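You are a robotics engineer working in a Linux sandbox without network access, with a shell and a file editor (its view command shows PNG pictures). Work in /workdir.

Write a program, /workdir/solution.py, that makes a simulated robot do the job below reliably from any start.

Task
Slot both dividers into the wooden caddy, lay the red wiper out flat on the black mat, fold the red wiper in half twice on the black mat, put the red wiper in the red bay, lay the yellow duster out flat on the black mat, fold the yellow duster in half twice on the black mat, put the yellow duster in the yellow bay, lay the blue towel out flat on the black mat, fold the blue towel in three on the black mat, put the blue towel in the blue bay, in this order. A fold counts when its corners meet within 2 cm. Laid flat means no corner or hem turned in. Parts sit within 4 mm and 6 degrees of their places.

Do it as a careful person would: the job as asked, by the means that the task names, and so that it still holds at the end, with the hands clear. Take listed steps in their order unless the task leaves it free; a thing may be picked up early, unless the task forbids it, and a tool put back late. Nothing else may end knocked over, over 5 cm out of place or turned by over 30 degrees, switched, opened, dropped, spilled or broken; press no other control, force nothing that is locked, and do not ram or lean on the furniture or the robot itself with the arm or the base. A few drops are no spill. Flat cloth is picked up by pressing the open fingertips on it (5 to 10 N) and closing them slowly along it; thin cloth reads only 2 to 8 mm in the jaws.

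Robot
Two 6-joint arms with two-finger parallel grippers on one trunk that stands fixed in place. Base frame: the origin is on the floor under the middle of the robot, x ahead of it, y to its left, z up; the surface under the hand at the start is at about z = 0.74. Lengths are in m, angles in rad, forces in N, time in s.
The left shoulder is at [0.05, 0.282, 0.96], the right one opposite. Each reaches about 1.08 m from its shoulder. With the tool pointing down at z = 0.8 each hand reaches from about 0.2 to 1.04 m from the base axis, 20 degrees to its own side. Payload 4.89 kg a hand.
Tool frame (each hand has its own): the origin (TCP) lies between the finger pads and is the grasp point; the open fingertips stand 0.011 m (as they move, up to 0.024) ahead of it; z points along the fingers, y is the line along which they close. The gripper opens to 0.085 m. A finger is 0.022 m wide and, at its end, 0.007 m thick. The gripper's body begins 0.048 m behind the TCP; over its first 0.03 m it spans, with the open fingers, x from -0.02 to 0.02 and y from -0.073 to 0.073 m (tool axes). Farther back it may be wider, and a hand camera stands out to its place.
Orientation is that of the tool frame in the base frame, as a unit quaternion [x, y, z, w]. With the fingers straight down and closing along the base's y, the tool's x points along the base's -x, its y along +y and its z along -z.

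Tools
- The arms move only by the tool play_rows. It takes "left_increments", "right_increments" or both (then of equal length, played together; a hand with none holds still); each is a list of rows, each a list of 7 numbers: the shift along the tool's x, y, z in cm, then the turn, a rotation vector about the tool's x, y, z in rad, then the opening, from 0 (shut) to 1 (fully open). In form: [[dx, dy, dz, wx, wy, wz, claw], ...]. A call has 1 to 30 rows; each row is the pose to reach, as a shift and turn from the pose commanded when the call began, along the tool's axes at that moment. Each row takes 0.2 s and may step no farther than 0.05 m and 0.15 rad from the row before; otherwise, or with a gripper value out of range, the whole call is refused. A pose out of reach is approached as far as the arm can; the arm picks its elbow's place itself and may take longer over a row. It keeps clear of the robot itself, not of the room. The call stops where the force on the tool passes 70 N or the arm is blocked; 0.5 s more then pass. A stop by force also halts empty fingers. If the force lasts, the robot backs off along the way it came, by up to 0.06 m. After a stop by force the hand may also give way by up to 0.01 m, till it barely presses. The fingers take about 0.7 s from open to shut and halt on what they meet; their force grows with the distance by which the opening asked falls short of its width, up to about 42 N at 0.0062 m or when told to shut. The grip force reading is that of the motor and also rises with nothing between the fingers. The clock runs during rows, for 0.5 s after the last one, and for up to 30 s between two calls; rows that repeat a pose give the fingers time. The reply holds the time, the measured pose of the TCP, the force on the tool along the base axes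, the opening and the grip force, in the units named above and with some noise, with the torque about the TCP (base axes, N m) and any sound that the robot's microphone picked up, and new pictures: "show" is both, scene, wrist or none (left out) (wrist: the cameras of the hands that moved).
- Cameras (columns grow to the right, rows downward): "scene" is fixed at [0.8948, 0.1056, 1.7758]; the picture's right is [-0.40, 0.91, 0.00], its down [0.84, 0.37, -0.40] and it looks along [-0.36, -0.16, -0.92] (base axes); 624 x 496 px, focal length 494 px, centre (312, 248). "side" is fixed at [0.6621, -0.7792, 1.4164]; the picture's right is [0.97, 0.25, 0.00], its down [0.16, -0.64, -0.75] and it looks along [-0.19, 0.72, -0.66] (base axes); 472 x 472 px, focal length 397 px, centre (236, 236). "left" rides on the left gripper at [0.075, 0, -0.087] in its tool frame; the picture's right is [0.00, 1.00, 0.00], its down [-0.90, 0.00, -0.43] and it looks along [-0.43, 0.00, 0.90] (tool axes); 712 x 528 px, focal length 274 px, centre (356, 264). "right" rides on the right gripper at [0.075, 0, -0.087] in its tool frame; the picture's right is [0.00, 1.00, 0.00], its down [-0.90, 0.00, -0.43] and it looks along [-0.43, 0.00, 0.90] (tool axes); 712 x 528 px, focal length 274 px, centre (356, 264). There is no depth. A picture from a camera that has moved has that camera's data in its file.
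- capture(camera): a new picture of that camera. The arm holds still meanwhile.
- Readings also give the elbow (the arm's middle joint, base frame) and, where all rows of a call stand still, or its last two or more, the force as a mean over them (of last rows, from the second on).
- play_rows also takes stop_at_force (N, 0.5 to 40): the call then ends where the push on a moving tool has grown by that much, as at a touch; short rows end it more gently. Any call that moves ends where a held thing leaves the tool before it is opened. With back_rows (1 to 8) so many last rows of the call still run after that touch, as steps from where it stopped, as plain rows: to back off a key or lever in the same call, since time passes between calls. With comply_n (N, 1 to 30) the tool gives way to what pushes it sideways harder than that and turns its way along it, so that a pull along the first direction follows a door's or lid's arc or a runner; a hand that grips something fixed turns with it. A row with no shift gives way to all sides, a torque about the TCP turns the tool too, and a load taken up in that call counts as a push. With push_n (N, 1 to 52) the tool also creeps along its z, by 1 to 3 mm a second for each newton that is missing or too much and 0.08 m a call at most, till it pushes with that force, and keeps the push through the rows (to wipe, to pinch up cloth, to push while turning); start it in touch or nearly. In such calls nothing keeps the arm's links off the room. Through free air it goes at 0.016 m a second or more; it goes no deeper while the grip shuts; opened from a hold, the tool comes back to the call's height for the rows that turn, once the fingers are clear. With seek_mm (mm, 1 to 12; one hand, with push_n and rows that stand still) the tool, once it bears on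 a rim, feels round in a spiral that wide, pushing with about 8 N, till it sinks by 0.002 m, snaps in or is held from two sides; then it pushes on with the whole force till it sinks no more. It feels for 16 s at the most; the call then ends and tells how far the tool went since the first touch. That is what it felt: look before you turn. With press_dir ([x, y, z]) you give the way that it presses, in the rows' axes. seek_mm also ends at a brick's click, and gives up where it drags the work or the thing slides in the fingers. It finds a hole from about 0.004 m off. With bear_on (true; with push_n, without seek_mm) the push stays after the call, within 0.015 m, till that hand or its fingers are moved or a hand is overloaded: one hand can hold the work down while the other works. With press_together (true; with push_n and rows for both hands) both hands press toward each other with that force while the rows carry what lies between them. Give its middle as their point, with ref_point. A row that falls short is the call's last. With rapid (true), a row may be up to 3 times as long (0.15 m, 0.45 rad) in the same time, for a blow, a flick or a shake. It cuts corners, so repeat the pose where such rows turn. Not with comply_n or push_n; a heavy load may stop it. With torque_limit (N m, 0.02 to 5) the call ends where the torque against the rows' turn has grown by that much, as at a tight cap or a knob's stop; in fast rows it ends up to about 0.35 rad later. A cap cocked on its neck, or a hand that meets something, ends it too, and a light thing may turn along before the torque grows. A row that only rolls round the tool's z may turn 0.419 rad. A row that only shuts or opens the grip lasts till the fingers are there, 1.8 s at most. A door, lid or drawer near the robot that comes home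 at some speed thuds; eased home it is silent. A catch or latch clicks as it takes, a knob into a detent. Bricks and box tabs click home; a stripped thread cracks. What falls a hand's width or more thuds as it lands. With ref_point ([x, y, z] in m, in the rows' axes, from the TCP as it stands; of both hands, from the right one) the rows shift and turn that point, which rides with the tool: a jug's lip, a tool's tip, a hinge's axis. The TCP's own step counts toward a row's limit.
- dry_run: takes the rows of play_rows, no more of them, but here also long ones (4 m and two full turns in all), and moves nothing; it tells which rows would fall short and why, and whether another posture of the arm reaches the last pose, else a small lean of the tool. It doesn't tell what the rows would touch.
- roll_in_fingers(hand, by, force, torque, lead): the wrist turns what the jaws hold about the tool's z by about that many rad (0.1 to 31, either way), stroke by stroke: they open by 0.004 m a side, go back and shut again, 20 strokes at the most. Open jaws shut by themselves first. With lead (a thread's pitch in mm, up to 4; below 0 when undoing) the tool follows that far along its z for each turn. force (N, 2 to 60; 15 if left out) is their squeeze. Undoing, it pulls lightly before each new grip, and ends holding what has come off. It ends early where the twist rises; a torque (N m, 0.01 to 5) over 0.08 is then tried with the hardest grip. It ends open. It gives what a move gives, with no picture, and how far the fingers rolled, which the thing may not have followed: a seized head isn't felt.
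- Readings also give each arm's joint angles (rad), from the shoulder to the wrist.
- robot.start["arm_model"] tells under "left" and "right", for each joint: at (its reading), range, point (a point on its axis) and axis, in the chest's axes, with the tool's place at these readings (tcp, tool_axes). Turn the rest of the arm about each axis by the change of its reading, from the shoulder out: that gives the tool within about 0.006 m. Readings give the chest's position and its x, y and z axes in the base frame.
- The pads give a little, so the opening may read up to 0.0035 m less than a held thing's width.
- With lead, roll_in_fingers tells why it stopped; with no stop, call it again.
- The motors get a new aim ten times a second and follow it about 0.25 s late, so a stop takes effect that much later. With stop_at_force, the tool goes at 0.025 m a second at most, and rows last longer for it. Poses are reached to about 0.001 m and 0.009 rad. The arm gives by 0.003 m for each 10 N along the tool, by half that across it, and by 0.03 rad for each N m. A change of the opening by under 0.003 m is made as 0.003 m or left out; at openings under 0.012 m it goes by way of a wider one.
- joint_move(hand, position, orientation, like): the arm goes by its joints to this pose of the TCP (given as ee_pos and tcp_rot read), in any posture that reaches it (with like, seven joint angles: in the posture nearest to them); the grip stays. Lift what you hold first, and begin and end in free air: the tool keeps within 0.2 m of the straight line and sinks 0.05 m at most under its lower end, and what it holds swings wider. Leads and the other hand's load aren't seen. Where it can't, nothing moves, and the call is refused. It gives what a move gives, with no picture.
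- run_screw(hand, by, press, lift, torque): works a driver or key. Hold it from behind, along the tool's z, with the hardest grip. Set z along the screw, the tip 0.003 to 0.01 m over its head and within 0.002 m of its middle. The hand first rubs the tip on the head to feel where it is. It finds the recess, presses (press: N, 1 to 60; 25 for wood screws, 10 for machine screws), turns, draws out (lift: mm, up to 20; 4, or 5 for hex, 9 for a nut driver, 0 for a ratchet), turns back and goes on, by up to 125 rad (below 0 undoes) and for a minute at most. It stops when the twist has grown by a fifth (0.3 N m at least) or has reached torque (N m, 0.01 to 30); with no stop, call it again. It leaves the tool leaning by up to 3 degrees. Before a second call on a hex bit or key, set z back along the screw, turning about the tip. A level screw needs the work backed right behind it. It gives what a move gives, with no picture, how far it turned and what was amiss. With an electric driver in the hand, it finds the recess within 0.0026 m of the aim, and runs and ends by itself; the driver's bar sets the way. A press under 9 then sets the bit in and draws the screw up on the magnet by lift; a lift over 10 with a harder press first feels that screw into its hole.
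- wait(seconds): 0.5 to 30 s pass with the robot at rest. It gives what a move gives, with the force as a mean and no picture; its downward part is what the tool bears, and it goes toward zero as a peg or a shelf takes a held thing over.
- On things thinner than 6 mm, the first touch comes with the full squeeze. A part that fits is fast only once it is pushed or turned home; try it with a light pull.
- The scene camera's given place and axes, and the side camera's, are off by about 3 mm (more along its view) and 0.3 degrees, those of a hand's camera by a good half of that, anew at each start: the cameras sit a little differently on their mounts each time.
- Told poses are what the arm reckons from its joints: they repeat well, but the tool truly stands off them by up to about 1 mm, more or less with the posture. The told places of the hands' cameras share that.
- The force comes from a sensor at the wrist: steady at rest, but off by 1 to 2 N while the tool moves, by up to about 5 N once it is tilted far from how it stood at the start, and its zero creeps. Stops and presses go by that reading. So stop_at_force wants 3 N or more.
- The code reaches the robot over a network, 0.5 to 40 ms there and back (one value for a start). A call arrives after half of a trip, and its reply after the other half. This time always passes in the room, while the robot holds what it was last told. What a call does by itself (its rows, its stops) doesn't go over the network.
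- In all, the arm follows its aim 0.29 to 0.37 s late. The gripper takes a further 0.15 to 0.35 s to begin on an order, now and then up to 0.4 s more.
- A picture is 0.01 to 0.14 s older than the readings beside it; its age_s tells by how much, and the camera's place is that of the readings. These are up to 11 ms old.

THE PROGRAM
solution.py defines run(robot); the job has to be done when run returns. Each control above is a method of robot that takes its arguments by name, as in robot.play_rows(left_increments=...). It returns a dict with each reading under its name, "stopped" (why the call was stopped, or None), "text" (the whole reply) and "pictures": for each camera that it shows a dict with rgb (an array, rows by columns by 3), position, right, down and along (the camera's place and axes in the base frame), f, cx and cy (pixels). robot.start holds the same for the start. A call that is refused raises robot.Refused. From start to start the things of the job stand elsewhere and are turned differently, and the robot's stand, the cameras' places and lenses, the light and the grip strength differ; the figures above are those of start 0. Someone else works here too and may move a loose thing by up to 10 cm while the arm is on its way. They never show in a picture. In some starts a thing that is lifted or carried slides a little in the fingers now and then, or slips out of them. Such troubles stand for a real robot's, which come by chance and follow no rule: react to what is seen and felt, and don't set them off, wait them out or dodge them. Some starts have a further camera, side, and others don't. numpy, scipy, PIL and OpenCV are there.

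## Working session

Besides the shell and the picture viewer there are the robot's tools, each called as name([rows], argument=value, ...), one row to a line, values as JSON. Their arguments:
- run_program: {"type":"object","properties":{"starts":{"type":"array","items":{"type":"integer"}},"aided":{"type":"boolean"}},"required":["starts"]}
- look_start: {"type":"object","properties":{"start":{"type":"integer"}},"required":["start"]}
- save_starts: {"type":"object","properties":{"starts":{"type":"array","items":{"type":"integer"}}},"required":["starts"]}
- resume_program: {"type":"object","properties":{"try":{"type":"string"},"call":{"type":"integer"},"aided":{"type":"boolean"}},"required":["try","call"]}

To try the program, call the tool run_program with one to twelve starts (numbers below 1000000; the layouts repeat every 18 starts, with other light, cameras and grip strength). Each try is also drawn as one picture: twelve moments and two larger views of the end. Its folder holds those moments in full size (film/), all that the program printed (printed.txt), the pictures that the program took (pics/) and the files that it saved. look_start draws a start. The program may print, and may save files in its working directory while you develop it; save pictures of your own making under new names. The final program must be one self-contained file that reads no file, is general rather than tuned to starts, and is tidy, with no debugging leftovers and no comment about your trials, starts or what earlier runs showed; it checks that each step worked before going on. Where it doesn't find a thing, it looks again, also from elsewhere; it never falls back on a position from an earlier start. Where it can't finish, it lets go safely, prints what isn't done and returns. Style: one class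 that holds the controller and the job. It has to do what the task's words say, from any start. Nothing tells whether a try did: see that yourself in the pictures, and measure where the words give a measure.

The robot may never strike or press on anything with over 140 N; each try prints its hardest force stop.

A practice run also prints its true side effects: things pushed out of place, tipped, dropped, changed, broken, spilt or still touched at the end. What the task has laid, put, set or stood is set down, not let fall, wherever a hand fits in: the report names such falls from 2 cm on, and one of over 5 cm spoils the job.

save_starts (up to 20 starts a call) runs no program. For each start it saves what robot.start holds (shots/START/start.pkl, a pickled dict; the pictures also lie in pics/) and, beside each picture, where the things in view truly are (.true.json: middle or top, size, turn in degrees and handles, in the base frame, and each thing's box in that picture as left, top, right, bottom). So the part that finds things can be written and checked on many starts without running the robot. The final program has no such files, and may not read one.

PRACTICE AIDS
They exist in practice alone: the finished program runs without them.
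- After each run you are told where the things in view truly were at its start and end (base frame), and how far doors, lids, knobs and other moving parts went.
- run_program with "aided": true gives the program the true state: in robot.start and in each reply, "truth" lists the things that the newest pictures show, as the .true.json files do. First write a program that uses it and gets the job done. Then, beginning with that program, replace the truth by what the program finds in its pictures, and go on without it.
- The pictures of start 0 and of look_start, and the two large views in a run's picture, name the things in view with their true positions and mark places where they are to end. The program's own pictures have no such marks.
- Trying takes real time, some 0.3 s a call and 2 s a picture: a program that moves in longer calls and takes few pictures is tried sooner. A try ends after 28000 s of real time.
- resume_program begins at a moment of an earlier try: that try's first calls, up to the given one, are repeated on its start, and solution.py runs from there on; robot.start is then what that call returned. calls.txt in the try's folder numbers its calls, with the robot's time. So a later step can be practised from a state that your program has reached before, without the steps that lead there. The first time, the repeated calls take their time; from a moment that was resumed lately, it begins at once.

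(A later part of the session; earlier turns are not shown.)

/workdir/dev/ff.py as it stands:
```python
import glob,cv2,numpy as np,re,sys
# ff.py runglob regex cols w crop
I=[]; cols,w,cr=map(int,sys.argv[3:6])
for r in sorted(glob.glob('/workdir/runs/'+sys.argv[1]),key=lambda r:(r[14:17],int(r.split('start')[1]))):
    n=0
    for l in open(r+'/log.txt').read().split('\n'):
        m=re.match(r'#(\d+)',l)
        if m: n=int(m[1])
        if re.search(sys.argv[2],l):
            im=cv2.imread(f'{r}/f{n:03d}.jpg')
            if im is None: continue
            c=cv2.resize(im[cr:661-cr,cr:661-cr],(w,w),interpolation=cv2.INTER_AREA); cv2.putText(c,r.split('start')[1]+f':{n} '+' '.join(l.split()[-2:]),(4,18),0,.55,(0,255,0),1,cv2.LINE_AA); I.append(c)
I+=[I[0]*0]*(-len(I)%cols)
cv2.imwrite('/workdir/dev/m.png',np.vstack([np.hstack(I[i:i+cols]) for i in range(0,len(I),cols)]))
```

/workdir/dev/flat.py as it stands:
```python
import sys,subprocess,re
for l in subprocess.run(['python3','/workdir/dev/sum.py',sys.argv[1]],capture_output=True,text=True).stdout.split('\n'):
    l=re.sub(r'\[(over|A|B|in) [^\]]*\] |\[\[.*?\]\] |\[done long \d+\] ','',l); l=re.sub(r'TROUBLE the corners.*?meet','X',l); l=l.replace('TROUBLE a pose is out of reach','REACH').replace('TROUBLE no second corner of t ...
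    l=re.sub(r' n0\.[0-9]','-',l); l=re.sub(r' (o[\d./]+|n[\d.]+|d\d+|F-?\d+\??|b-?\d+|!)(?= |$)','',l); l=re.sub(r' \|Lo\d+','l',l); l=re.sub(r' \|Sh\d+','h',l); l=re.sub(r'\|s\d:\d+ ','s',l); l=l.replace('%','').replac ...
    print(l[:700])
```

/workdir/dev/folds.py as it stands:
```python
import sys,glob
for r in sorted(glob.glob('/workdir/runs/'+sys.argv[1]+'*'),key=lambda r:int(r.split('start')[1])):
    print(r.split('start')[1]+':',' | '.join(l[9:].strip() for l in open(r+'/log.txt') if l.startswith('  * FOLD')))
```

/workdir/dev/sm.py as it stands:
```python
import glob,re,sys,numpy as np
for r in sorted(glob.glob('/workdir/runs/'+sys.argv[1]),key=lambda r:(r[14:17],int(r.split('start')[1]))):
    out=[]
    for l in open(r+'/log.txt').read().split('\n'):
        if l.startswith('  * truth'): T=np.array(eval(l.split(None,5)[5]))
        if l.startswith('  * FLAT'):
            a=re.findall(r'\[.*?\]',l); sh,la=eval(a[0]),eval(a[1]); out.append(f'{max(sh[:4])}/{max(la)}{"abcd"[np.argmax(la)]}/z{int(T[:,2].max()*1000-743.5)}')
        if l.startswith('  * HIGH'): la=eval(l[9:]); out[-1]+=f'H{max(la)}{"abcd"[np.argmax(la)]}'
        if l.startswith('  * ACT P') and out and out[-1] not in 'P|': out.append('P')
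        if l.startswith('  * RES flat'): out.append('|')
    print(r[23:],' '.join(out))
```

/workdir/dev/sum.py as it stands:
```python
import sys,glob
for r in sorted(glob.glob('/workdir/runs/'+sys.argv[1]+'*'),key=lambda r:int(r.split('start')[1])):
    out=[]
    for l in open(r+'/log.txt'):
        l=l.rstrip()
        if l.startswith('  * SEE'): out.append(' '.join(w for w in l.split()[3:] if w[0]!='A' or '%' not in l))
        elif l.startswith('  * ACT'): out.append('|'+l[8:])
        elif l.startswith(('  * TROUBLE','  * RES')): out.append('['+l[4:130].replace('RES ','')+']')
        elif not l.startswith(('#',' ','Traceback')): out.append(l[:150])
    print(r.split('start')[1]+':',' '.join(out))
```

run_program(starts=[0,2,3,4,6,8,10,12,13,14,15,16], aided=true)

```text
start 0: the program ran to its end; ended at 600 s after 358 calls; force stops 0; side effects: wp duster is still touched; picture: runs/124_start0/film.png
truly, at the start (base frame, m): long divider middle [0.747, -0.226, 0.772], turned -93.0 degrees; short divider middle [0.707, -0.224, 0.772], turned -93.0 degrees; red wiper middle [0.679, 0.157, 0.757], its own corners [[0.66, 0.254, 0.741], [0.626, 0.16, 0.741], [0.69, 0.133, 0.756], [0.663, 0.202, 0.76]], 22% lying open; black mat top [0.412, 0.125, 0.744], turned -90.0 degrees; red bay top [0.372, -0.155, 0.746], turned -90.0 degrees; yellow duster middle [0.84, 0.041, 0.757], its own corners [[0.856, 0.148, 0.744], [0.843, 0.069, 0.741], [0.777, -0.064, 0.741], [0.908, 0.047, 0.741]], 27% lying open; yellow bay top [0.562, -0.155, 0.746], turned -90.0 degrees; blue towel middle [0.606, 0.414, 0.757], its own corners [[0.647, 0.501, 0.741], [0.653, 0.398, 0.741], [0.601, 0.326, 0.741], [0.5, 0.364, 0.741]], 27% lying open; blue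 bay top [0.467, -0.31, 0.746], turned -90.0 degrees; wooden caddy middle [0.467, -0.225, 0.762], turned -90.0 degrees; divider rest middle [0.727, -0.225, 0.752], turned -93.0 degrees; red scrap tray middle [0.627, 0.565, 0.756], turned -90.0 degrees
truly, at the end (base frame, m): long divider middle [0.747, -0.226, 0.772], turned -93.0 degrees; short divider middle [0.707, -0.224, 0.772], turned -93.0 degrees; red wiper middle [0.672, 0.159, 0.755], its own corners [[0.659, 0.255, 0.741], [0.625, 0.158, 0.741], [0.684, 0.136, 0.741], [0.658, 0.205, 0.755]], 22% lying open; black mat top [0.412, 0.125, 0.744], turned -90.0 degrees; red bay top [0.372, -0.156, 0.746], turned -90.0 degrees; yellow duster middle [0.359, 0.144, 0.833], its own corners [[0.393, 0.103, 0.951], [0.421, 0.057, 0.771], [0.337, 0.179, 0.852], [0.428, 0.122, 0.771]], 14% lying open; yellow bay top [0.562, -0.156, 0.746], turned -90.0 degrees; blue towel middle [0.472, -0.312, 0.75], its own corners [[0.352, -0.363, 0.75], [0.332, -0.286, 0.747], [0.606, -0.27, 0.747], [0.597, -0.348, 0.771]], 36% lying open; blue bay top [0.467, -0.311, 0.746], turned -90.0 degrees; wooden caddy middle [0.467, -0.225, 0.762], turned -90.0 degrees; divider rest middle [0.727, -0.225, 0.752], turned -93.0 degrees; short stitching lock middle [0.622, -0.54, 0.748], turned -96.0 degrees

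start 2: the program ran to its end; ended at 601 s after 361 calls; force stops 0; side effects: wp wiper is still touched; picture: runs/124_start2/film.png
truly, at the start (base frame, m): long divider middle [0.865, -0.258, 0.772], turned -88.0 degrees; short divider middle [0.825, -0.259, 0.772], turned -88.0 degrees; red wiper middle [0.769, 0.092, 0.758], its own corners [[0.74, 0.187, 0.756], [0.711, 0.093, 0.741], [0.817, 0.056, 0.741], [0.773, 0.172, 0.741]], 27% lying open; black mat top [0.512, 0.075, 0.744], turned -90.0 degrees; red bay top [0.472, -0.205, 0.746], turned -90.0 degrees; yellow duster middle [0.967, 0.114, 0.754], its own corners [[0.963, 0.228, 0.741], [0.952, 0.137, 0.74], [0.959, -0.035, 0.741], [0.984, 0.149, 0.75]], 25% lying open; yellow bay top [0.662, -0.205, 0.746], turned -90.0 degrees; blue towel middle [0.684, 0.349, 0.756], its own corners [[0.716, 0.425, 0.741], [0.714, 0.32, 0.741], [0.681, 0.248, 0.741], [0.562, 0.387, 0.742]], 35% lying open; blue bay top [0.567, -0.36, 0.746], turned -90.0 degrees; wooden caddy middle [0.567, -0.275, 0.762], turned -90.0 degrees; red scrap tray middle [0.727, 0.515, 0.756], turned -90.0 degrees; divider rest middle [0.845, -0.259, 0.752], turned -88.0 degrees; blue impeller middle [0.677, 0.64, 0.758], turned -78.0 degrees
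truly, at the end (base frame, m): long divider middle [0.865, -0.258, 0.772], turned -88.0 degrees; short divider middle [0.825, -0.259, 0.772], turned -88.0 degrees; red wiper middle [0.595, 0.049, 1.113], its own corners [[0.597, 0.011, 1.055], [0.582, 0.079, 0.958], [0.635, 0.002, 1.045], [0.612, 0.013, 1.246]], 18% lying open; black mat top [0.512, 0.075, 0.744], turned -90.0 degrees; red bay top [0.472, -0.206, 0.746], turned -90.0 degrees; yellow duster middle [0.651, -0.199, 0.753], its own corners [[0.619, -0.257, 0.747], [0.605, -0.236, 0.761], [0.573, -0.248, 0.747], [0.593, -0.25, 0.764]], 26% lying open; yellow bay top [0.662, -0.205, 0.746], turned -90.0 degrees; blue towel middle [0.57, -0.364, 0.749], its own corners [[0.706, -0.326, 0.747], [0.704, -0.404, 0.759], [0.446, -0.421, 0.747], [0.431, -0.327, 0.747]], 37% lying open; blue bay top [0.567, -0.36, 0.746], turned -90.0 degrees; wooden caddy middle [0.567, -0.275, 0.762], turned -90.0 degrees

start 3: the program ran to its end; ended at 601 s after 356 calls; force stops 0; side effects: wp wiper is still touched; picture: runs/124_start3/film.png
truly, at the start (base frame, m): long divider middle [0.759, -0.328, 0.772], turned -72.0 degrees; short divider middle [0.721, -0.34, 0.772], turned -72.0 degrees; red wiper middle [0.678, 0.01, 0.754], its own corners [[0.61, 0.095, 0.741], [0.616, 0.013, 0.741], [0.701, -0.025, 0.741], [0.677, 0.074, 0.745]], 30% lying open; black mat top [0.412, 0.025, 0.744], turned -90.0 degrees; red bay top [0.372, -0.255, 0.746], turned -90.0 degrees; yellow duster middle [0.821, 0.035, 0.753], its own corners [[0.815, 0.149, 0.743], [0.803, 0.058, 0.74], [0.768, -0.093, 0.741], [0.904, 0.06, 0.741]], 32% lying open; yellow bay top [0.562, -0.255, 0.746], turned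 -90.0 degrees; blue towel middle [0.629, 0.283, 0.758], its own corners [[0.653, 0.384, 0.741], [0.683, 0.272, 0.741], [0.654, 0.191, 0.741], [0.504, 0.235, 0.741]], 33% lying open; blue bay top [0.467, -0.41, 0.746], turned -90.0 degrees; wooden caddy middle [0.467, -0.325, 0.762], turned -90.0 degrees; divider rest middle [0.74, -0.334, 0.752], turned -72.0 degrees; red scrap tray middle [0.627, 0.465, 0.756], turned -90.0 degrees
truly, at the end (base frame, m): long divider middle [0.759, -0.328, 0.772], turned -72.0 degrees; short divider middle [0.721, -0.34, 0.772], turned -72.0 degrees; red wiper middle [0.612, 0.016, 1.09], its own corners [[0.606, -0.025, 0.934], [0.593, 0.054, 1.05], [0.607, 0.027, 1.199], [0.577, 0.054, 1.011]], 13% lying open; black mat top [0.412, 0.025, 0.744], turned -90.0 degrees; red bay top [0.372, -0.256, 0.746], turned -90.0 degrees; yellow duster middle [0.821, 0.035, 0.753], its own corners [[0.815, 0.149, 0.743], [0.803, 0.058, 0.74], [0.768, -0.093, 0.741], [0.904, 0.06, 0.741]], 32% lying open; yellow bay top [0.562, -0.255, 0.746], turned -90.0 degrees; blue towel middle [0.472, -0.41, 0.749], its own corners [[0.337, -0.372, 0.747], [0.335, -0.443, 0.751], [0.608, -0.452, 0.751], [0.605, -0.376, 0.747]], 36% lying open; blue bay top [0.467, -0.41, 0.746], turned -90.0 degrees; wooden caddy middle [0.467, -0.325, 0.762], turned -90.0 degrees; divider rest middle [0.74, -0.334, 0.752], turned -72.0 degrees

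start 4: the program ran to its end; ended at 612 s after 341 calls; force stops 0; side effects: wp duster is still touched; picture: runs/124_start4/film.png
truly, at the start (base frame, m): long divider middle [0.807, -0.296, 0.772], turned -84.0 degrees; short divider middle [0.767, -0.3, 0.772], turned -84.0 degrees; red wiper middle [0.713, 0.046, 0.756], its own corners [[0.658, 0.137, 0.741], [0.666, 0.048, 0.741], [0.756, 0.022, 0.741], [0.737, 0.111, 0.743]], 22% lying open; black mat top [0.462, 0.025, 0.744], turned -90.0 degrees; red bay top [0.422, -0.255, 0.746], turned -90.0 degrees; yellow duster middle [0.926, 0.032, 0.754], its own corners [[0.902, 0.147, 0.741], [0.901, 0.059, 0.741], [0.915, -0.089, 0.741], [1.004, 0.055, 0.741]], 30% lying open; yellow bay top [0.612, -0.255, 0.746], turned -90.0 degrees; blue towel middle [0.677, 0.297, 0.757], its own corners [[0.746, 0.383, 0.741], [0.731, 0.27, 0.741], [0.674, 0.212, 0.741], [0.557, 0.255, 0.741]], 30% lying open; blue bay top [0.517, -0.41, 0.746], turned -90.0 degrees; divider rest middle [0.787, -0.298, 0.752], turned -84.0 degrees; wooden caddy middle [0.517, -0.325, 0.762], turned -90.0 degrees; short stitching lock middle [0.672, -0.64, 0.748], turned -96.0 degrees; long stitching lock middle [0.802, -0.64, 0.748], turned -87.0 degrees; long stitching lock middle [0.672, -0.69, 0.748], turned -90.0 degrees; medium stitching lock middle [0.802, -0.69, 0.748], turned -93.0 degrees
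truly, at the end (base frame, m): long divider middle [0.807, -0.296, 0.772], turned -84.0 degrees; short divider middle [0.767, -0.3, 0.772], turned -84.0 degrees; red wiper middle [0.69, 0.044, 0.752], its own corners [[0.649, 0.136, 0.741], [0.654, 0.05, 0.741], [0.719, 0.022, 0.741], [0.728, 0.104, 0.741]], 21% lying open; black mat top [0.462, 0.025, 0.744], turned -90.0 degrees; red bay top [0.422, -0.256, 0.746], turned -90.0 degrees; yellow duster middle [0.612, 0.011, 1.01], its own corners [[0.63, -0.047, 0.95], [0.61, 0.03, 0.864], [0.597, 0.028, 0.932], [0.585, 0.022, 1.111]], 13% lying open; yellow bay top [0.612, -0.256, 0.746], turned -90.0 degrees; blue towel middle [0.525, -0.412, 0.752], its own corners [[0.404, -0.459, 0.76], [0.382, -0.401, 0.747], [0.646, -0.365, 0.747], [0.654, -0.452, 0.768]], 34% lying open; blue bay top [0.517, -0.411, 0.746], turned -90.0 degrees; wooden caddy middle [0.517, -0.325, 0.762], turned -90.0 degrees; divider rest middle [0.787, -0.298, 0.752], turned -84.0 degrees

start 6: the program ran to its end; ended at 600 s after 358 calls; force stops 0; side effects: wp wiper is still touched; picture: runs/124_start6/film.png
truly, at the start (base frame, m): long divider middle [0.863, -0.186, 0.772], turned -86.0 degrees; short divider middle [0.823, -0.188, 0.772], turned -86.0 degrees; red wiper middle [0.763, 0.116, 0.756], its own corners [[0.716, 0.207, 0.741], [0.713, 0.115, 0.741], [0.804, 0.081, 0.741], [0.779, 0.192, 0.741]], 25% lying open; black mat top [0.512, 0.075, 0.744], turned -90.0 degrees; red bay top [0.472, -0.205, 0.746], turned -90.0 degrees; yellow duster middle [0.978, 0.13, 0.754], its own corners [[0.94, 0.242, 0.741], [0.98, 0.147, 0.74], [0.982, 0.005, 0.741], [1.061, 0.168, 0.741]], 35%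 lying open; yellow bay top [0.662, -0.205, 0.746], turned -90.0 degrees; blue towel middle [0.725, 0.375, 0.756], its own corners [[0.764, 0.456, 0.741], [0.782, 0.364, 0.742], [0.708, 0.29, 0.741], [0.629, 0.365, 0.741]], 28% lying open; blue bay top [0.567, -0.36, 0.746], turned -90.0 degrees; wooden caddy middle [0.567, -0.275, 0.762], turned -90.0 degrees; red scrap tray middle [0.727, 0.515, 0.756], turned -90.0 degrees; divider rest middle [0.843, -0.187, 0.752], turned -86.0 degrees; short stitching lock middle [0.722, -0.59, 0.748], turned -96.0 degrees; long stitching lock middle [0.722, -0.64, 0.748], turned -90.0 degrees; long stitching lock middle [0.852, -0.59, 0.748], turned -87.0 degrees; blue impeller middle [0.677, 0.64, 0.758], turned -78.0 degrees
truly, at the end (base frame, m): long divider middle [0.863, -0.186, 0.772], turned -86.0 degrees; short divider middle [0.823, -0.188, 0.772], turned -86.0 degrees; red wiper middle [0.603, 0.044, 1.087], its own corners [[0.599, 0.004, 1.193], [0.581, 0.071, 1.086], [0.593, -0.004, 0.923], [0.548, 0.099, 1.04]], 12% lying open; black mat top [0.512, 0.075, 0.744], turned -90.0 degrees; red bay top [0.472, -0.205, 0.746], turned -90.0 degrees; yellow duster middle [0.654, -0.2, 0.75], its own corners [[0.589, -0.253, 0.747], [0.586, -0.25, 0.748], [0.589, -0.256, 0.75], [0.594, -0.257, 0.751]], 26% lying open; yellow bay top [0.662, -0.205, 0.746], turned -90.0 degrees; blue towel middle [0.571, -0.36, 0.749], its own corners [[0.435, -0.308, 0.748], [0.437, -0.409, 0.752], [0.706, -0.411, 0.753], [0.706, -0.312, 0.753]], 42% lying open; blue bay top [0.567, -0.36, 0.746], turned -90.0 degrees; wooden caddy middle [0.567, -0.275, 0.762], turned -90.0 degrees; divider rest middle [0.843, -0.187, 0.752], turned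 -86.0 degrees

start 8: the program ran to its end; ended at 602 s after 339 calls; force stops 0; side effects: wp duster is still touched; picture: runs/124_start8/film.png
truly, at the start (base frame, m): long divider middle [0.869, -0.218, 0.772], turned -72.0 degrees; short divider middle [0.831, -0.231, 0.772], turned -72.0 degrees; red wiper middle [0.775, 0.136, 0.758], its own corners [[0.716, 0.223, 0.758], [0.71, 0.139, 0.742], [0.831, 0.101, 0.741], [0.793, 0.208, 0.741]], 24% lying open; black mat top [0.512, 0.125, 0.744], turned -90.0 degrees; red bay top [0.472, -0.155, 0.746], turned -90.0 degrees; yellow duster middle [0.973, 0.147, 0.753], its own corners [[0.956, 0.261, 0.741], [0.949, 0.17, 0.74], [0.94, 0.021, 0.741], [0.976, 0.175, 0.763]], 23% lying open; yellow bay top [0.662, -0.155, 0.746], turned -90.0 degrees; blue towel middle [0.685, 0.417, 0.757], its own corners [[0.704, 0.509, 0.741], [0.726, 0.397, 0.741], [0.666, 0.329, 0.741], [0.572, 0.373, 0.741]], 26% lying open; blue bay top [0.567, -0.31, 0.746], turned -90.0 degrees; long stitching lock middle [0.722, -0.59, 0.748], turned -90.0 degrees; short stitching lock middle [0.722, -0.54, 0.748], turned -96.0 degrees; medium stitching lock middle [0.722, -0.64, 0.748], turned -84.0 degrees; red scrap tray middle [0.727, 0.565, 0.756], turned -90.0 degrees
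truly, at the end (base frame, m): long divider middle [0.869, -0.218, 0.772], turned -72.0 degrees; short divider middle [0.831, -0.231, 0.772], turned -72.0 degrees; red wiper middle [0.772, 0.135, 0.755], its own corners [[0.682, 0.2, 0.746], [0.714, 0.134, 0.741], [0.831, 0.1, 0.741], [0.8, 0.206, 0.741]], 25% lying open; black mat top [0.512, 0.125, 0.744], turned -90.0 degrees; red bay top [0.472, -0.155, 0.746], turned -90.0 degrees; yellow duster middle [0.485, 0.137, 0.746], its own corners [[0.623, 0.253, 0.745], [0.37, 0.27, 0.745], [0.351, 0.041, 0.744], [0.6, 0.0, 0.745]], 97% lying open; yellow bay top [0.662, -0.155, 0.746], turned -90.0 degrees; blue towel middle [0.573, -0.308, 0.752], its own corners [[0.703, -0.278, 0.747], [0.704, -0.353, 0.748], [0.449, -0.351, 0.763], [0.427, -0.305, 0.749]], 36% lying open; blue bay top [0.567, -0.31, 0.746], turned -90.0 degrees; wooden caddy middle [0.567, -0.225, 0.762], turned -90.0 degrees; divider rest middle [0.85, -0.224, 0.752], turned -72.0 degrees

start 10: the program ran to its end; ended at 601 s after 344 calls; force stops 0; side effects: wp wiper is still touched; picture: runs/124_start10/film.png
truly, at the start (base frame, m): long divider middle [0.824, -0.187, 0.772], turned -87.0 degrees; short divider middle [0.784, -0.189, 0.772], turned -87.0 degrees; red wiper middle [0.691, 0.103, 0.755], its own corners [[0.633, 0.182, 0.741], [0.649, 0.122, 0.741], [0.756, 0.089, 0.741], [0.638, 0.173, 0.743]], 25% lying open; black mat top [0.462, 0.075, 0.744], turned -90.0 degrees; red bay top [0.422, -0.205, 0.746], turned -90.0 degrees; yellow duster middle [0.893, 0.055, 0.755], its own corners [[0.861, 0.163, 0.744], [0.881, 0.072, 0.74], [0.953, -0.043, 0.741], [0.931, 0.116, 0.741]], 30%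 lying open; yellow bay top [0.612, -0.205, 0.746], turned -90.0 degrees; blue towel middle [0.706, 0.364, 0.757], its own corners [[0.775, 0.449, 0.741], [0.777, 0.36, 0.741], [0.701, 0.284, 0.741], [0.582, 0.348, 0.741]], 29% lying open; blue bay top [0.517, -0.36, 0.746], turned -90.0 degrees; wooden caddy middle [0.517, -0.275, 0.762], turned -90.0 degrees; red scrap tray middle [0.677, 0.515, 0.756], turned -90.0 degrees; divider rest middle [0.804, -0.188, 0.752], turned -87.0 degrees; cracked impeller middle [0.737, 0.64, 0.758], turned -90.0 degrees; blue impeller middle [0.627, 0.64, 0.758], turned -78.0 degrees
truly, at the end (base frame, m): long divider middle [0.824, -0.187, 0.772], turned -87.0 degrees; short divider middle [0.784, -0.189, 0.772], turned -87.0 degrees; red wiper middle [0.631, 0.016, 1.09], its own corners [[0.576, 0.032, 1.163], [0.594, -0.003, 1.102], [0.635, 0.059, 0.942], [0.629, -0.018, 0.991]], 11% lying open; black mat top [0.462, 0.075, 0.744], turned -90.0 degrees; red bay top [0.422, -0.205, 0.746], turned -90.0 degrees; yellow duster middle [0.6, -0.201, 0.75], its own corners [[0.55, -0.262, 0.751], [0.528, -0.251, 0.755], [0.531, -0.262, 0.747], [0.552, -0.261, 0.747]], 27% lying open; yellow bay top [0.612, -0.205, 0.746], turned -90.0 degrees; blue towel middle [0.524, -0.361, 0.752], its own corners [[0.653, -0.33, 0.747], [0.654, -0.406, 0.753], [0.402, -0.409, 0.747], [0.38, -0.351, 0.748]], 36% lying open; blue bay top [0.517, -0.36, 0.746], turned -90.0 degrees; wooden caddy middle [0.517, -0.275, 0.762], turned -90.0 degrees; divider rest middle [0.804, -0.188, 0.752], turned -87.0 degrees

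start 12: the program ran to its end; ended at 603 s after 345 calls; force stops 0; side effects: none; picture: runs/124_start12/film.png
truly, at the start (base frame, m): long divider middle [0.894, -0.311, 0.772], turned -85.0 degrees; short divider middle [0.854, -0.314, 0.772], turned -85.0 degrees; red wiper middle [0.779, 0.057, 0.755], its own corners [[0.745, 0.157, 0.758], [0.713, 0.073, 0.744], [0.814, 0.018, 0.741], [0.806, 0.132, 0.758]], 29% lying open; black mat top [0.512, 0.025, 0.744], turned -90.0 degrees; red bay top [0.472, -0.255, 0.746], turned -90.0 degrees; yellow duster middle [0.934, 0.006, 0.755], its own corners [[0.964, 0.114, 0.741], [0.929, 0.026, 0.74], [0.859, -0.106, 0.741], [1.011, 0.005, 0.741]], 28% lying open; yellow bay top [0.662, -0.255, 0.746], turned -90.0 degrees; blue towel middle [0.756, 0.301, 0.759], its own corners [[0.778, 0.377, 0.741], [0.798, 0.293, 0.741], [0.74, 0.211, 0.741], [0.64, 0.267, 0.741]], 26% lying open; blue bay top [0.567, -0.41, 0.746], turned -90.0 degrees; wooden caddy middle [0.567, -0.325, 0.762], turned -90.0 degrees; divider rest middle [0.874, -0.313, 0.752], turned -85.0 degrees; short stitching lock middle [0.722, -0.64, 0.748], turned -96.0 degrees; red scrap tray middle [0.727, 0.465, 0.756], turned -90.0 degrees
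truly, at the end (base frame, m): long divider middle [0.894, -0.311, 0.772], turned -85.0 degrees; short divider middle [0.854, -0.314, 0.772], turned -85.0 degrees; red wiper middle [0.521, 0.034, 0.746], its own corners [[0.393, 0.159, 0.75], [0.644, 0.154, 0.758], [0.649, -0.084, 0.745], [0.401, -0.096, 0.745]], 96% lying open; black mat top [0.512, 0.025, 0.744], turned -90.0 degrees; red bay top [0.472, -0.255, 0.746], turned -90.0 degrees; yellow duster middle [0.654, -0.254, 0.749], its own corners [[0.587, -0.31, 0.747], [0.591, -0.312, 0.747], [0.599, -0.317, 0.747], [0.594, -0.313, 0.75]], 27% lying open; yellow bay top [0.662, -0.255, 0.746], turned -90.0 degrees; blue towel middle [0.56, -0.417, 0.751], its own corners [[0.593, -0.382, 0.747], [0.688, -0.45, 0.747], [0.432, -0.465, 0.753], [0.428, -0.39, 0.747]], 34% lying open; blue bay top [0.567, -0.41, 0.746], turned -90.0 degrees; wooden caddy middle [0.567, -0.325, 0.762], turned -90.0 degrees; red scrap tray middle [0.727, 0.465, 0.756], turned -90.0 degrees; divider rest middle [0.874, -0.313, 0.752], turned -85.0 degrees

start 13: the program ran to its end; ended at 665 s after 359 calls; force stops 0; side effects: none; picture: runs/124_start13/film.png
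truly, at the start (base frame, m): long divider middle [0.814, -0.199, 0.772], turned -106.0 degrees; short divider middle [0.776, -0.188, 0.772], turned -106.0 degrees; red wiper middle [0.714, 0.115, 0.757], its own corners [[0.705, 0.214, 0.757], [0.666, 0.129, 0.741], [0.761, 0.063, 0.741], [0.705, 0.186, 0.771]], 22% lying open; black mat top [0.462, 0.125, 0.744], turned -90.0 degrees; red bay top [0.422, -0.155, 0.746], turned -90.0 degrees; yellow duster middle [0.938, 0.138, 0.755], its own corners [[0.928, 0.249, 0.741], [0.933, 0.16, 0.74], [0.888, 0.014, 0.741], [1.014, 0.172, 0.741]], 31% lying open; yellow bay top [0.612, -0.155, 0.746], turned -90.0 degrees; blue towel middle [0.704, 0.37, 0.755], its own corners [[0.75, 0.463, 0.741], [0.742, 0.341, 0.741], [0.7, 0.274, 0.743], [0.719, 0.409, 0.774]], 25% lying open; blue bay top [0.517, -0.31, 0.746], turned -90.0 degrees; wooden caddy middle [0.517, -0.225, 0.762], turned -90.0 degrees; divider rest middle [0.795, -0.194, 0.752], turned -106.0 degrees; red scrap tray middle [0.677, 0.565, 0.756], turned -90.0 degrees; blue impeller middle [0.627, 0.69, 0.758], turned -78.0 degrees; short stitching lock middle [0.672, -0.54, 0.748], turned -96.0 degrees; cracked impeller middle [0.737, 0.69, 0.758], turned -90.0 degrees
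truly, at the end (base frame, m): long divider middle [0.814, -0.199, 0.772], turned -106.0 degrees; short divider middle [0.776, -0.188, 0.772], turned -106.0 degrees; red wiper middle [0.415, -0.152, 0.75], its own corners [[0.359, -0.212, 0.747], [0.346, -0.203, 0.747], [0.345, -0.207, 0.751], [0.354, -0.211, 0.755]], 27% lying open; black mat top [0.462, 0.125, 0.744], turned -90.0 degrees; red bay top [0.422, -0.155, 0.746], turned -90.0 degrees; yellow duster middle [0.938, 0.138, 0.755], its own corners [[0.928, 0.249, 0.741], [0.933, 0.16, 0.74], [0.888, 0.014, 0.741], [1.014, 0.172, 0.741]], 31% lying open; yellow bay top [0.612, -0.155, 0.746], turned -90.0 degrees; blue towel middle [0.528, -0.313, 0.751], its own corners [[0.624, -0.275, 0.747], [0.651, -0.347, 0.762], [0.413, -0.36, 0.75], [0.396, -0.279, 0.747]], 33% lying open; blue bay top [0.517, -0.31, 0.746], turned -90.0 degrees; wooden caddy middle [0.517, -0.225, 0.762], turned -90.0 degrees; red scrap tray middle [0.677, 0.565, 0.756], turned -90.0 degrees; divider rest middle [0.795, -0.194, 0.752], turned -106.0 degrees; blue impeller middle [0.627, 0.69, 0.758], turned -78.0 degrees; cracked impeller middle [0.737, 0.69, 0.758], turned -90.0 degrees; short stitching lock middle [0.672, -0.54, 0.748], turned -96.0 degrees

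start 14: the program ran to its end; ended at 625 s after 348 calls; force stops 0; side effects: none; picture: runs/124_start14/film.png
truly, at the start (base frame, m): long divider middle [0.727, -0.31, 0.772], turned -79.0 degrees; short divider middle [0.688, -0.318, 0.772], turned -79.0 degrees; red wiper middle [0.609, 0.018, 0.755], its own corners [[0.569, 0.12, 0.756], [0.544, 0.027, 0.741], [0.651, -0.019, 0.741], [0.637, 0.108, 0.741]], 31% lying open; black mat top [0.362, 0.025, 0.744], turned -90.0 degrees; red bay top [0.322, -0.255, 0.746], turned -90.0 degrees; yellow duster middle [0.814, 0.011, 0.753], its own corners [[0.824, 0.125, 0.741], [0.8, 0.038, 0.74], [0.795, -0.139, 0.741], [0.833, 0.056, 0.763]], 23% lying open; yellow bay top [0.512, -0.255, 0.746], turned -90.0 degrees; blue towel middle [0.619, 0.292, 0.758], its own corners [[0.639, 0.372, 0.741], [0.671, 0.321, 0.741], [0.605, 0.2, 0.741], [0.515, 0.245, 0.741]], 25% lying open; blue bay top [0.417, -0.41, 0.746], turned -90.0 degrees; wooden caddy middle [0.417, -0.325, 0.762], turned -90.0 degrees; divider rest middle [0.707, -0.314, 0.752], turned -79.0 degrees; short stitching lock middle [0.572, -0.64, 0.748], turned -96.0 degrees; long stitching lock middle [0.702, -0.64, 0.748], turned -87.0 degrees; red scrap tray middle [0.577, 0.465, 0.756], turned -90.0 degrees; long stitching lock middle [0.572, -0.69, 0.748], turned -90.0 degrees
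truly, at the end (base frame, m): long divider middle [0.727, -0.31, 0.772], turned -79.0 degrees; short divider middle [0.688, -0.318, 0.772], turned -79.0 degrees; red wiper middle [0.602, 0.017, 0.75], its own corners [[0.516, 0.102, 0.746], [0.542, 0.021, 0.741], [0.648, -0.02, 0.741], [0.644, 0.112, 0.741]], 35% lying open; black mat top [0.362, 0.025, 0.744], turned -90.0 degrees; red bay top [0.322, -0.255, 0.746], turned -90.0 degrees; yellow duster middle [0.508, -0.251, 0.751], its own corners [[0.438, -0.307, 0.75], [0.446, -0.307, 0.755], [0.458, -0.308, 0.747], [0.438, -0.301, 0.747]], 26% lying open; yellow bay top [0.512, -0.255, 0.746], turned -90.0 degrees; blue towel middle [0.426, -0.416, 0.751], its own corners [[0.55, -0.355, 0.747], [0.555, -0.455, 0.754], [0.298, -0.47, 0.757], [0.283, -0.4, 0.749]], 36% lying open; blue bay top [0.417, -0.41, 0.746], turned -90.0 degrees; wooden caddy middle [0.417, -0.325, 0.762], turned -90.0 degrees; divider rest middle [0.707, -0.314, 0.752], turned -79.0 degrees; short stitching lock middle [0.572, -0.64, 0.748], turned -96.0 degrees

start 15: the program ran to its end; ended at 601 s after 337 calls; force stops 0; side effects: wp wiper is still touched; picture: runs/124_start15/film.png
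truly, at the start (base frame, m): long divider middle [0.793, -0.229, 0.772], turned -92.0 degrees; short divider middle [0.753, -0.228, 0.772], turned -92.0 degrees; red wiper middle [0.727, 0.124, 0.761], its own corners [[0.665, 0.208, 0.743], [0.676, 0.13, 0.743], [0.775, 0.105, 0.741], [0.733, 0.18, 0.76]], 20% lying open; black mat top [0.462, 0.075, 0.744], turned -90.0 degrees; red bay top [0.422, -0.205, 0.746], turned -90.0 degrees; yellow duster middle [0.897, 0.102, 0.757], its own corners [[0.878, 0.208, 0.742], [0.885, 0.116, 0.74], [0.927, -0.027, 0.744], [0.898, 0.158, 0.771]], 20% lying open; yellow bay top [0.612, -0.205, 0.746], turned -90.0 degrees; blue towel middle [0.677, 0.322, 0.755], its own corners [[0.695, 0.39, 0.742], [0.727, 0.312, 0.741], [0.661, 0.234, 0.741], [0.554, 0.298, 0.741]], 27% lying open; blue bay top [0.517, -0.36, 0.746], turned -90.0 degrees; divider rest middle [0.773, -0.229, 0.752], turned -92.0 degrees; wooden caddy middle [0.517, -0.275, 0.762], turned -90.0 degrees; short stitching lock middle [0.672, -0.59, 0.748], turned -96.0 degrees; long stitching lock middle [0.802, -0.59, 0.748], turned -87.0 degrees; red scrap tray middle [0.677, 0.515, 0.756], turned -90.0 degrees
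truly, at the end (base frame, m): long divider middle [0.793, -0.229, 0.772], turned -92.0 degrees; short divider middle [0.753, -0.228, 0.772], turned -92.0 degrees; red wiper middle [0.387, 0.043, 0.75], its own corners [[0.326, 0.185, 0.755], [0.354, -0.025, 0.751], [0.529, -0.057, 0.748], [0.415, -0.007, 0.747]], 38% lying open; black mat top [0.462, 0.075, 0.744], turned -90.0 degrees; red bay top [0.422, -0.205, 0.746], turned -90.0 degrees; yellow duster middle [0.897, 0.102, 0.757], its own corners [[0.878, 0.208, 0.742], [0.885, 0.116, 0.74], [0.927, -0.027, 0.744], [0.898, 0.158, 0.771]], 20% lying open; yellow bay top [0.612, -0.205, 0.746], turned -90.0 degrees; blue towel middle [0.522, -0.362, 0.75], its own corners [[0.386, -0.4, 0.753], [0.387, -0.325, 0.749], [0.656, -0.327, 0.747], [0.657, -0.399, 0.753]], 36% lying open; blue bay top [0.517, -0.36, 0.746], turned -90.0 degrees; wooden caddy middle [0.517, -0.275, 0.762], turned -90.0 degrees

start 16: the program ran to its end; ended at 600 s after 328 calls; force stops 0; side effects: wp duster is still touched; picture: runs/124_start16/film.png
truly, at the start (base frame, m): long divider middle [0.833, -0.249, 0.772], turned -85.0 degrees; short divider middle [0.793, -0.253, 0.772], turned -85.0 degrees; red wiper middle [0.713, 0.085, 0.758], its own corners [[0.685, 0.17, 0.751], [0.662, 0.088, 0.741], [0.788, 0.043, 0.741], [0.701, 0.175, 0.743]], 23% lying open; black mat top [0.462, 0.075, 0.744], turned -90.0 degrees; red bay top [0.422, -0.205, 0.746], turned -90.0 degrees; yellow duster middle [0.925, 0.059, 0.755], its own corners [[0.903, 0.165, 0.741], [0.899, 0.078, 0.74], [0.92, -0.073, 0.741], [0.989, 0.104, 0.741]], 30% lying open; yellow bay top [0.612, -0.205, 0.746], turned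 -90.0 degrees; blue towel middle [0.685, 0.354, 0.757], its own corners [[0.741, 0.423, 0.741], [0.747, 0.33, 0.741], [0.664, 0.27, 0.741], [0.565, 0.336, 0.741]], 27% lying open; blue bay top [0.517, -0.36, 0.746], turned -90.0 degrees; wooden caddy middle [0.517, -0.275, 0.762], turned -90.0 degrees; red scrap tray middle [0.677, 0.515, 0.756], turned -90.0 degrees; divider rest middle [0.813, -0.251, 0.752], turned -85.0 degrees
truly, at the end (base frame, m): long divider middle [0.833, -0.249, 0.772], turned -85.0 degrees; short divider middle [0.793, -0.253, 0.772], turned -85.0 degrees; red wiper middle [0.702, 0.074, 0.751], its own corners [[0.668, 0.166, 0.753], [0.668, 0.075, 0.741], [0.753, -0.01, 0.741], [0.779, 0.162, 0.741]], 28% lying open; black mat top [0.462, 0.075, 0.744], turned -90.0 degrees; red bay top [0.422, -0.206, 0.746], turned -90.0 degrees; yellow duster middle [0.603, 0.121, 0.928], its own corners [[0.615, 0.089, 0.764], [0.633, 0.169, 0.863], [0.61, 0.158, 1.071], [0.609, 0.159, 0.882]], 12% lying open; yellow bay top [0.612, -0.205, 0.746], turned -90.0 degrees; blue towel middle [0.519, -0.361, 0.749], its own corners [[0.38, -0.324, 0.747], [0.379, -0.399, 0.752], [0.657, -0.403, 0.749], [0.656, -0.327, 0.747]], 37% lying open; blue bay top [0.517, -0.361, 0.746], turned -90.0 degrees; wooden caddy middle [0.517, -0.275, 0.762], turned -90.0 degrees; divider rest middle [0.813, -0.251, 0.752], turned -85.0 degrees; short stitching lock middle [0.672, -0.59, 0.748], turned -96.0 degrees
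trouble: something slipped out of the fingers
```

```bash
cd /workdir; python3 dev/folds.py 124 | sed 's/| air L[^|]*| down L[^|]*//g; s/| down [^|]*//g'; python3 dev/flat.py 124; python3 dev/sm.py '124_*'; python3 dev/ff.py '124_*' 'FOLD (Q2[6-9].*/([789]|10)[0-9]/|BAY o[0-9. o]+ [-0-9, ]+ h)' 8 240 0
```

```text
0: V1b | 48 48 | Q278/92/282/91 a4 o2.4/2.4 38,-134 -40,-138 -40,140 41,134 h14 | air 84,43 94,-25 -70,-39 -108,20 | BAY o4.4 120,46 140,-31 -134,-47 -125,31 h28
2: V1b | 37 47 | Q281/93/283/91 a10 o2.7/2.7 -48,132 30,136 52,-125 -36,-142 h16 | air -78,-41 -80,34 72,43 86,-36 | BAY o7.1 -134,-44 -132,34 126,52 141,-42 h22 | V0y | Q258/128/255/126 a6 o2.0/2.0 d234 F2 L0,0 R19,27 h18 | air -2,7 -15,-13 23,1 -5,5 | Q128/131/121/148 a6 o2.0 o2.4 -8,14 23,-1 -16,-15 1,3 =42 h34 | air -2,12 -16,-10 21,-2 -3,0 | BAY o2.4 -22,9 24,0 -8,-12 4,2 =47 h43
3: V0b | 48 50 | Q280/91/282/91 a2 o2.8/2.8 -34,-139 41,-135 36,138 -43,135 h10 | air 84,-34 78,30 -84,40 -80,-36 | BAY o5.9 134,-39 136,32 -137,41 -134,-35 h16
4: V1b | 48 48 | Q281/89/287/93 a4 o2.6/2.9 42,-135 -39,-136 -49,133 45,139 h24 | air 74,52 105,3 -78,-63 -100,7 | BAY o4.8 118,40 140,-18 -124,-54 -132,33 h30
6: V1b | 47 50 | Q281/104/280/100 a5 o2.9/2.9 -54,-135 50,-135 52,133 -48,137 h11 | air 84,-44 77,40 -86,48 -76,-44 | BAY o7.2 136,-52 134,49 -135,51 -135,-48 h13 | V0y | Q256/126/256/128 a2 o2.4/1.9 d234 F1 L-2,4 R1,-3 h8 | air 0,1 2,2 3,-1 -6,-1 | Q126/127/133/133 a7 o1.9 o3.2 -2,-1 2,-3 2,3 -2,1 =6 h25 | air 4,-2 3,-1 1,-1 -7,3 | BAY o2.9 0,-1 4,-4 0,2 -4,3 =11 h22
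8: V1b | 48 45 | Q279/89/286/93 a4 o2.9/2.9 -36,136 40,137 38,-137 -44,-135 h22 | air -87,-41 -90,32 75,16 101,-6 | BAY o4.0 -132,-44 -133,31 122,29 144,-17 h30
10: V1b | 46 46 | Q280/88/286/93 a2 o2.9/2.9 -42,135 36,138 46,-135 -38,-139 h18 | air -86,-41 -91,33 76,19 100,-11 | BAY o4.0 -131,-44 -132,32 120,35 142,-23 h28 | V0y | Q257/125/258/128 a3 o2.4/1.9 d238 F1 L3,-1 R3,-4 h7 | air -5,4 6,-8 6,8 -7,-4 | Q119/124/141/148 a8 o1.6 o1.9 6,7 -14,-1 -6,3 12,-9 =28 h25 | air -12,6 7,-8 10,6 -5,-2 | BAY o1.9 9,3 -12,2 -10,3 12,-8 =27 h23
12: V1b | 48 48 | Q278/92/285/91 a6 o2.2/2.2 -43,137 34,136 43,-134 -34,-139 h13 | air -81,-52 -80,29 76,45 84,-21 | BAY o4.4 -58,-40 -153,28 103,43 107,-32 h26 | V0y | Q254/126/257/128 a3 o1.9/1.9 d233 F2 L1,5 R4,2 h8 | air 7,-4 0,-2 -4,4 -2,0 | Q123/128/131/133 a4 o3.0 o2.2 10,-2 -2,-2 -10,4 2,0 =21 h20 | air 5,-3 2,-2 -2,4 -5,1 | BAY o3.0 6,-3 2,-1 -6,4 -1,0 =14 h20
13: V0b | 48 48 | Q281/91/280/93 a3 o2.7/2.7 -42,138 34,135 41,-134 -34,-139 h12 | air -59,-30 -91,16 73,46 77,-32 | BAY o4.4 -103,-40 -130,32 108,45 125,-36 h27 | V1r | Q258/127/256/128 a3 o2.7/2.7 d235 F3 L1,3 R3,0 h10 | air -2,0 3,-4 1,2 -3,2 | Q122/126/134/130 a6 o2.7 o3.7 -11,-2 2,-5 5,3 3,4 =17 h27 | air -6,5 6,-7 4,-1 -4,3 
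14: V1b | 44 48 | Q278/86/283/101 a6 o2.9/2.9 -54,134 48,138 43,-134 -36,-138 h14 | air -69,-60 -83,23 64,47 89,-11 | BAY o4.3 -128,-65 -134,35 124,50 138,-20 h22 | V0y | Q251/121/267/126 a5 o2.9/2.0 d236 F2 L0,11 R-3,5 h18 | air 3,3 -7,0 -2,-1 5,-3 | Q126/124/128/133 a9 o2.0 o2.3 -8,-2 5,-2 6,6 -2,0 =16 h26 | air 2,4 -6,0 -3,-1 6,-3 | BAY o2.9 -13,2 7,-5 7,1 -1,1 =21 h27
15: V0b | 45 47 | Q279/89/285/92 a2 o2.8/2.8 40,-137 -41,-136 -37,137 37,137 h14 | air 78,39 81,-38 -79,-36 -81,35 | BAY o5.5 136,37 134,-38 -134,-36 -136,36 h16
16: V1b | 46 48 | Q280/91/288/92 a4 o2.8/2.8 -40,-138 37,-138 40,137 -38,138 h13 | air 84,-36 80,28 -84,42 -80,-34 | BAY o5.6 138,-39 139,36 -139,40 -138,-36 h15
0: 27 Sh-h-hh 53 Slh 75 P80 P87 P99 99 s100 100 s99 99 s99 99 [flat 395] 37 [stowed 469] 27 Slh-h 75 S
2: 35 Sh 94 P100 100 [flat 116] 36 [stowed 194] 25 Sh 96 s99 99 s99 99 [flat 285] 51 27 [stowed 407] 31 Slh 68 Sh-h-h-l
3: 33 Shh 77 P97 P98 98 s98 98 s98 98 [flat 208] 36 [stowed 285] 31 Sh-h-hlh 68 Sh 82 P87 P88 P86 S
4: 30 Sh-h 97 P90 s90 s91 P90 s91 s91 P98 Sh 45 Sh 42 Sh 88 P99 99 s99 99 s100 100 s100 100 [flat 500] 36 [stowed 578] 30 Sh
6: 28 Slh 65 S 63 Sh-h 75 P97 P98 98 [flat 266] 41 [stowed 344] 35 Sh 82 P97 s99 99 s99 99 [flat 460] 52 25 [stowed 574] 25 S
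8: 26 Sh 97 P99 99 s100 100 s100 100 [flat 144] 35 [stowed 222] 23 Sh 44 Sh 75 P96 s93 s96 s95 s96 P84 P80 Sh-h 90 s94 s94 s96 s3:13
10: 29 Sh-h 98 P97 s100 100 s100 100 [flat 161] 36 [stowed 236] 30 Sh 78 Sh 76 P93 P96 96 s97 97 s100 100 s99 99 [flat 460] 52 27 [stowed 580] 28 S
12: 26 Sh 98 P99 99 s97 97 s98 98 [flat 147] 37 [stowed 220] 28 Sh 37 Sh 97 P95 95 s95 95 s97 97 [flat 393] 52 25 [stowed 508] 32 Sh 59 P96 s0:15
13: 25 Sh 78 Sh 98 P92 P91 s91 s88 P98 98 s100 100 s100 100 [flat 308] 36 [stowed 386] 25 Slh 97 P97 s98 98 s99 99 s100 100 [flat 552] 53 25
14: 25 Sh 99 P94 s100 100 s100 100 [flat 138] 38 [stowed 214] 23 Sh 72 P93 s95 s95 P84 Sh 91 P91 P92 s97 s98 s97 97 [flat 512] 49 25 [stowed 622]
15: 27 Sh-h 83 P85 P89 P90 s89 s90 Sh 86 P99 P96 s95 95 s100 100 s100 100 [flat 377] 37 [stowed 456] 23 Slh 39 Sh
16: 27 Sh 85 P88 s82 P88 P96 Sh-h 79 P90 s91 s90 P99 P100 100 s100 100 s99 99 [flat 415] 34 [stowed 491] 30 Sh 59 Sh [TROUBLE something slipped out of the fingers]

0 9/8b/z4H8b 6/7b/z4H7b 4/3b/z3H3b 5/3a/z3H3a |
2 6/5c/z3H5c | 25/13b/z1 6/3a/z7H5b 4/3a/z7H3a |
3 8/5c/z1H5c 7/4d/z1H4d 2/3a/z1H3a | 40/7c/z1 P 36/5b/z1 P 34/4a/z1
4 28/9b/z1 27/9b/z1 26/6d/z1 P 27/7b/z1 26/6b/z1 25/6b/z1 P 9/6a/z1H6a 6/5a/z1H5a 2/4b/z1H4b 2/4b/z1H4b |
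6 5/3c/z7H3c | 15/9d/z2 7/4b/z2H4b 8/4d/z1H4d |
8 8/6c/z6H6c 3/3d/z3H3d 1/3b/z4H3b | 24/14c/z2 17/5c/z1 18/8c/z2 17/5d/z2 17/5d/z2 P 27/14d/z1 22/10d/z1 20/5b/z1 14/8d/z1
10 14/5a/z3 4/4d/z3H4d 2/2b/z3H2b | 52/33c/z1 P 13/7a/z1H7a 11/5b/z1H5b 9/5b/z1H5b 10/4a/z1H4a |
12 6/7d/z1H7d 5/4d/z1H4d 5/3a/z1H3a | 11/7d/z10H7d 11/6d/z8H6d 5/3b/z7H3b | 15/4b/z14
13 39/5a/z22 P 24/5a/z25 22/4a/z26 26/3b/z30 P 6/5a/z6H5a 3/3a/z6H3a 1/2a/z7H2a | 15/9d/z2 9/4a/z3H4a 8/3b/z3H3b 5/3a/z1H3a |
14 15/7a/z8 8/5a/z6H5a 5/4a/z6H4a | 32/15d/z1 27/11d/z1 27/10d/z1 P 37/8b/z2 P 42/11c/z2 P 27/8b/z10 19/8b/z6 14/6b/z4 11/5b/z4H5b |
15 54/13d/z18 P 35/8b/z12 P 31/8b/z11 31/7a/z11 29/7a/z12 53/23d/z11 P 26/15d/z14 10/7d/z13H7d 6/7d/z13H7d 2/2a/z13H3b |
16 33/9a/z2 35/8b/z1 P 47/28c/z1 P 26/7a/z1 25/6a/z1 25/5a/z1 P 6/6a/z1H6a 1/4a/z1H4a 1/3a/z1H3a |
```

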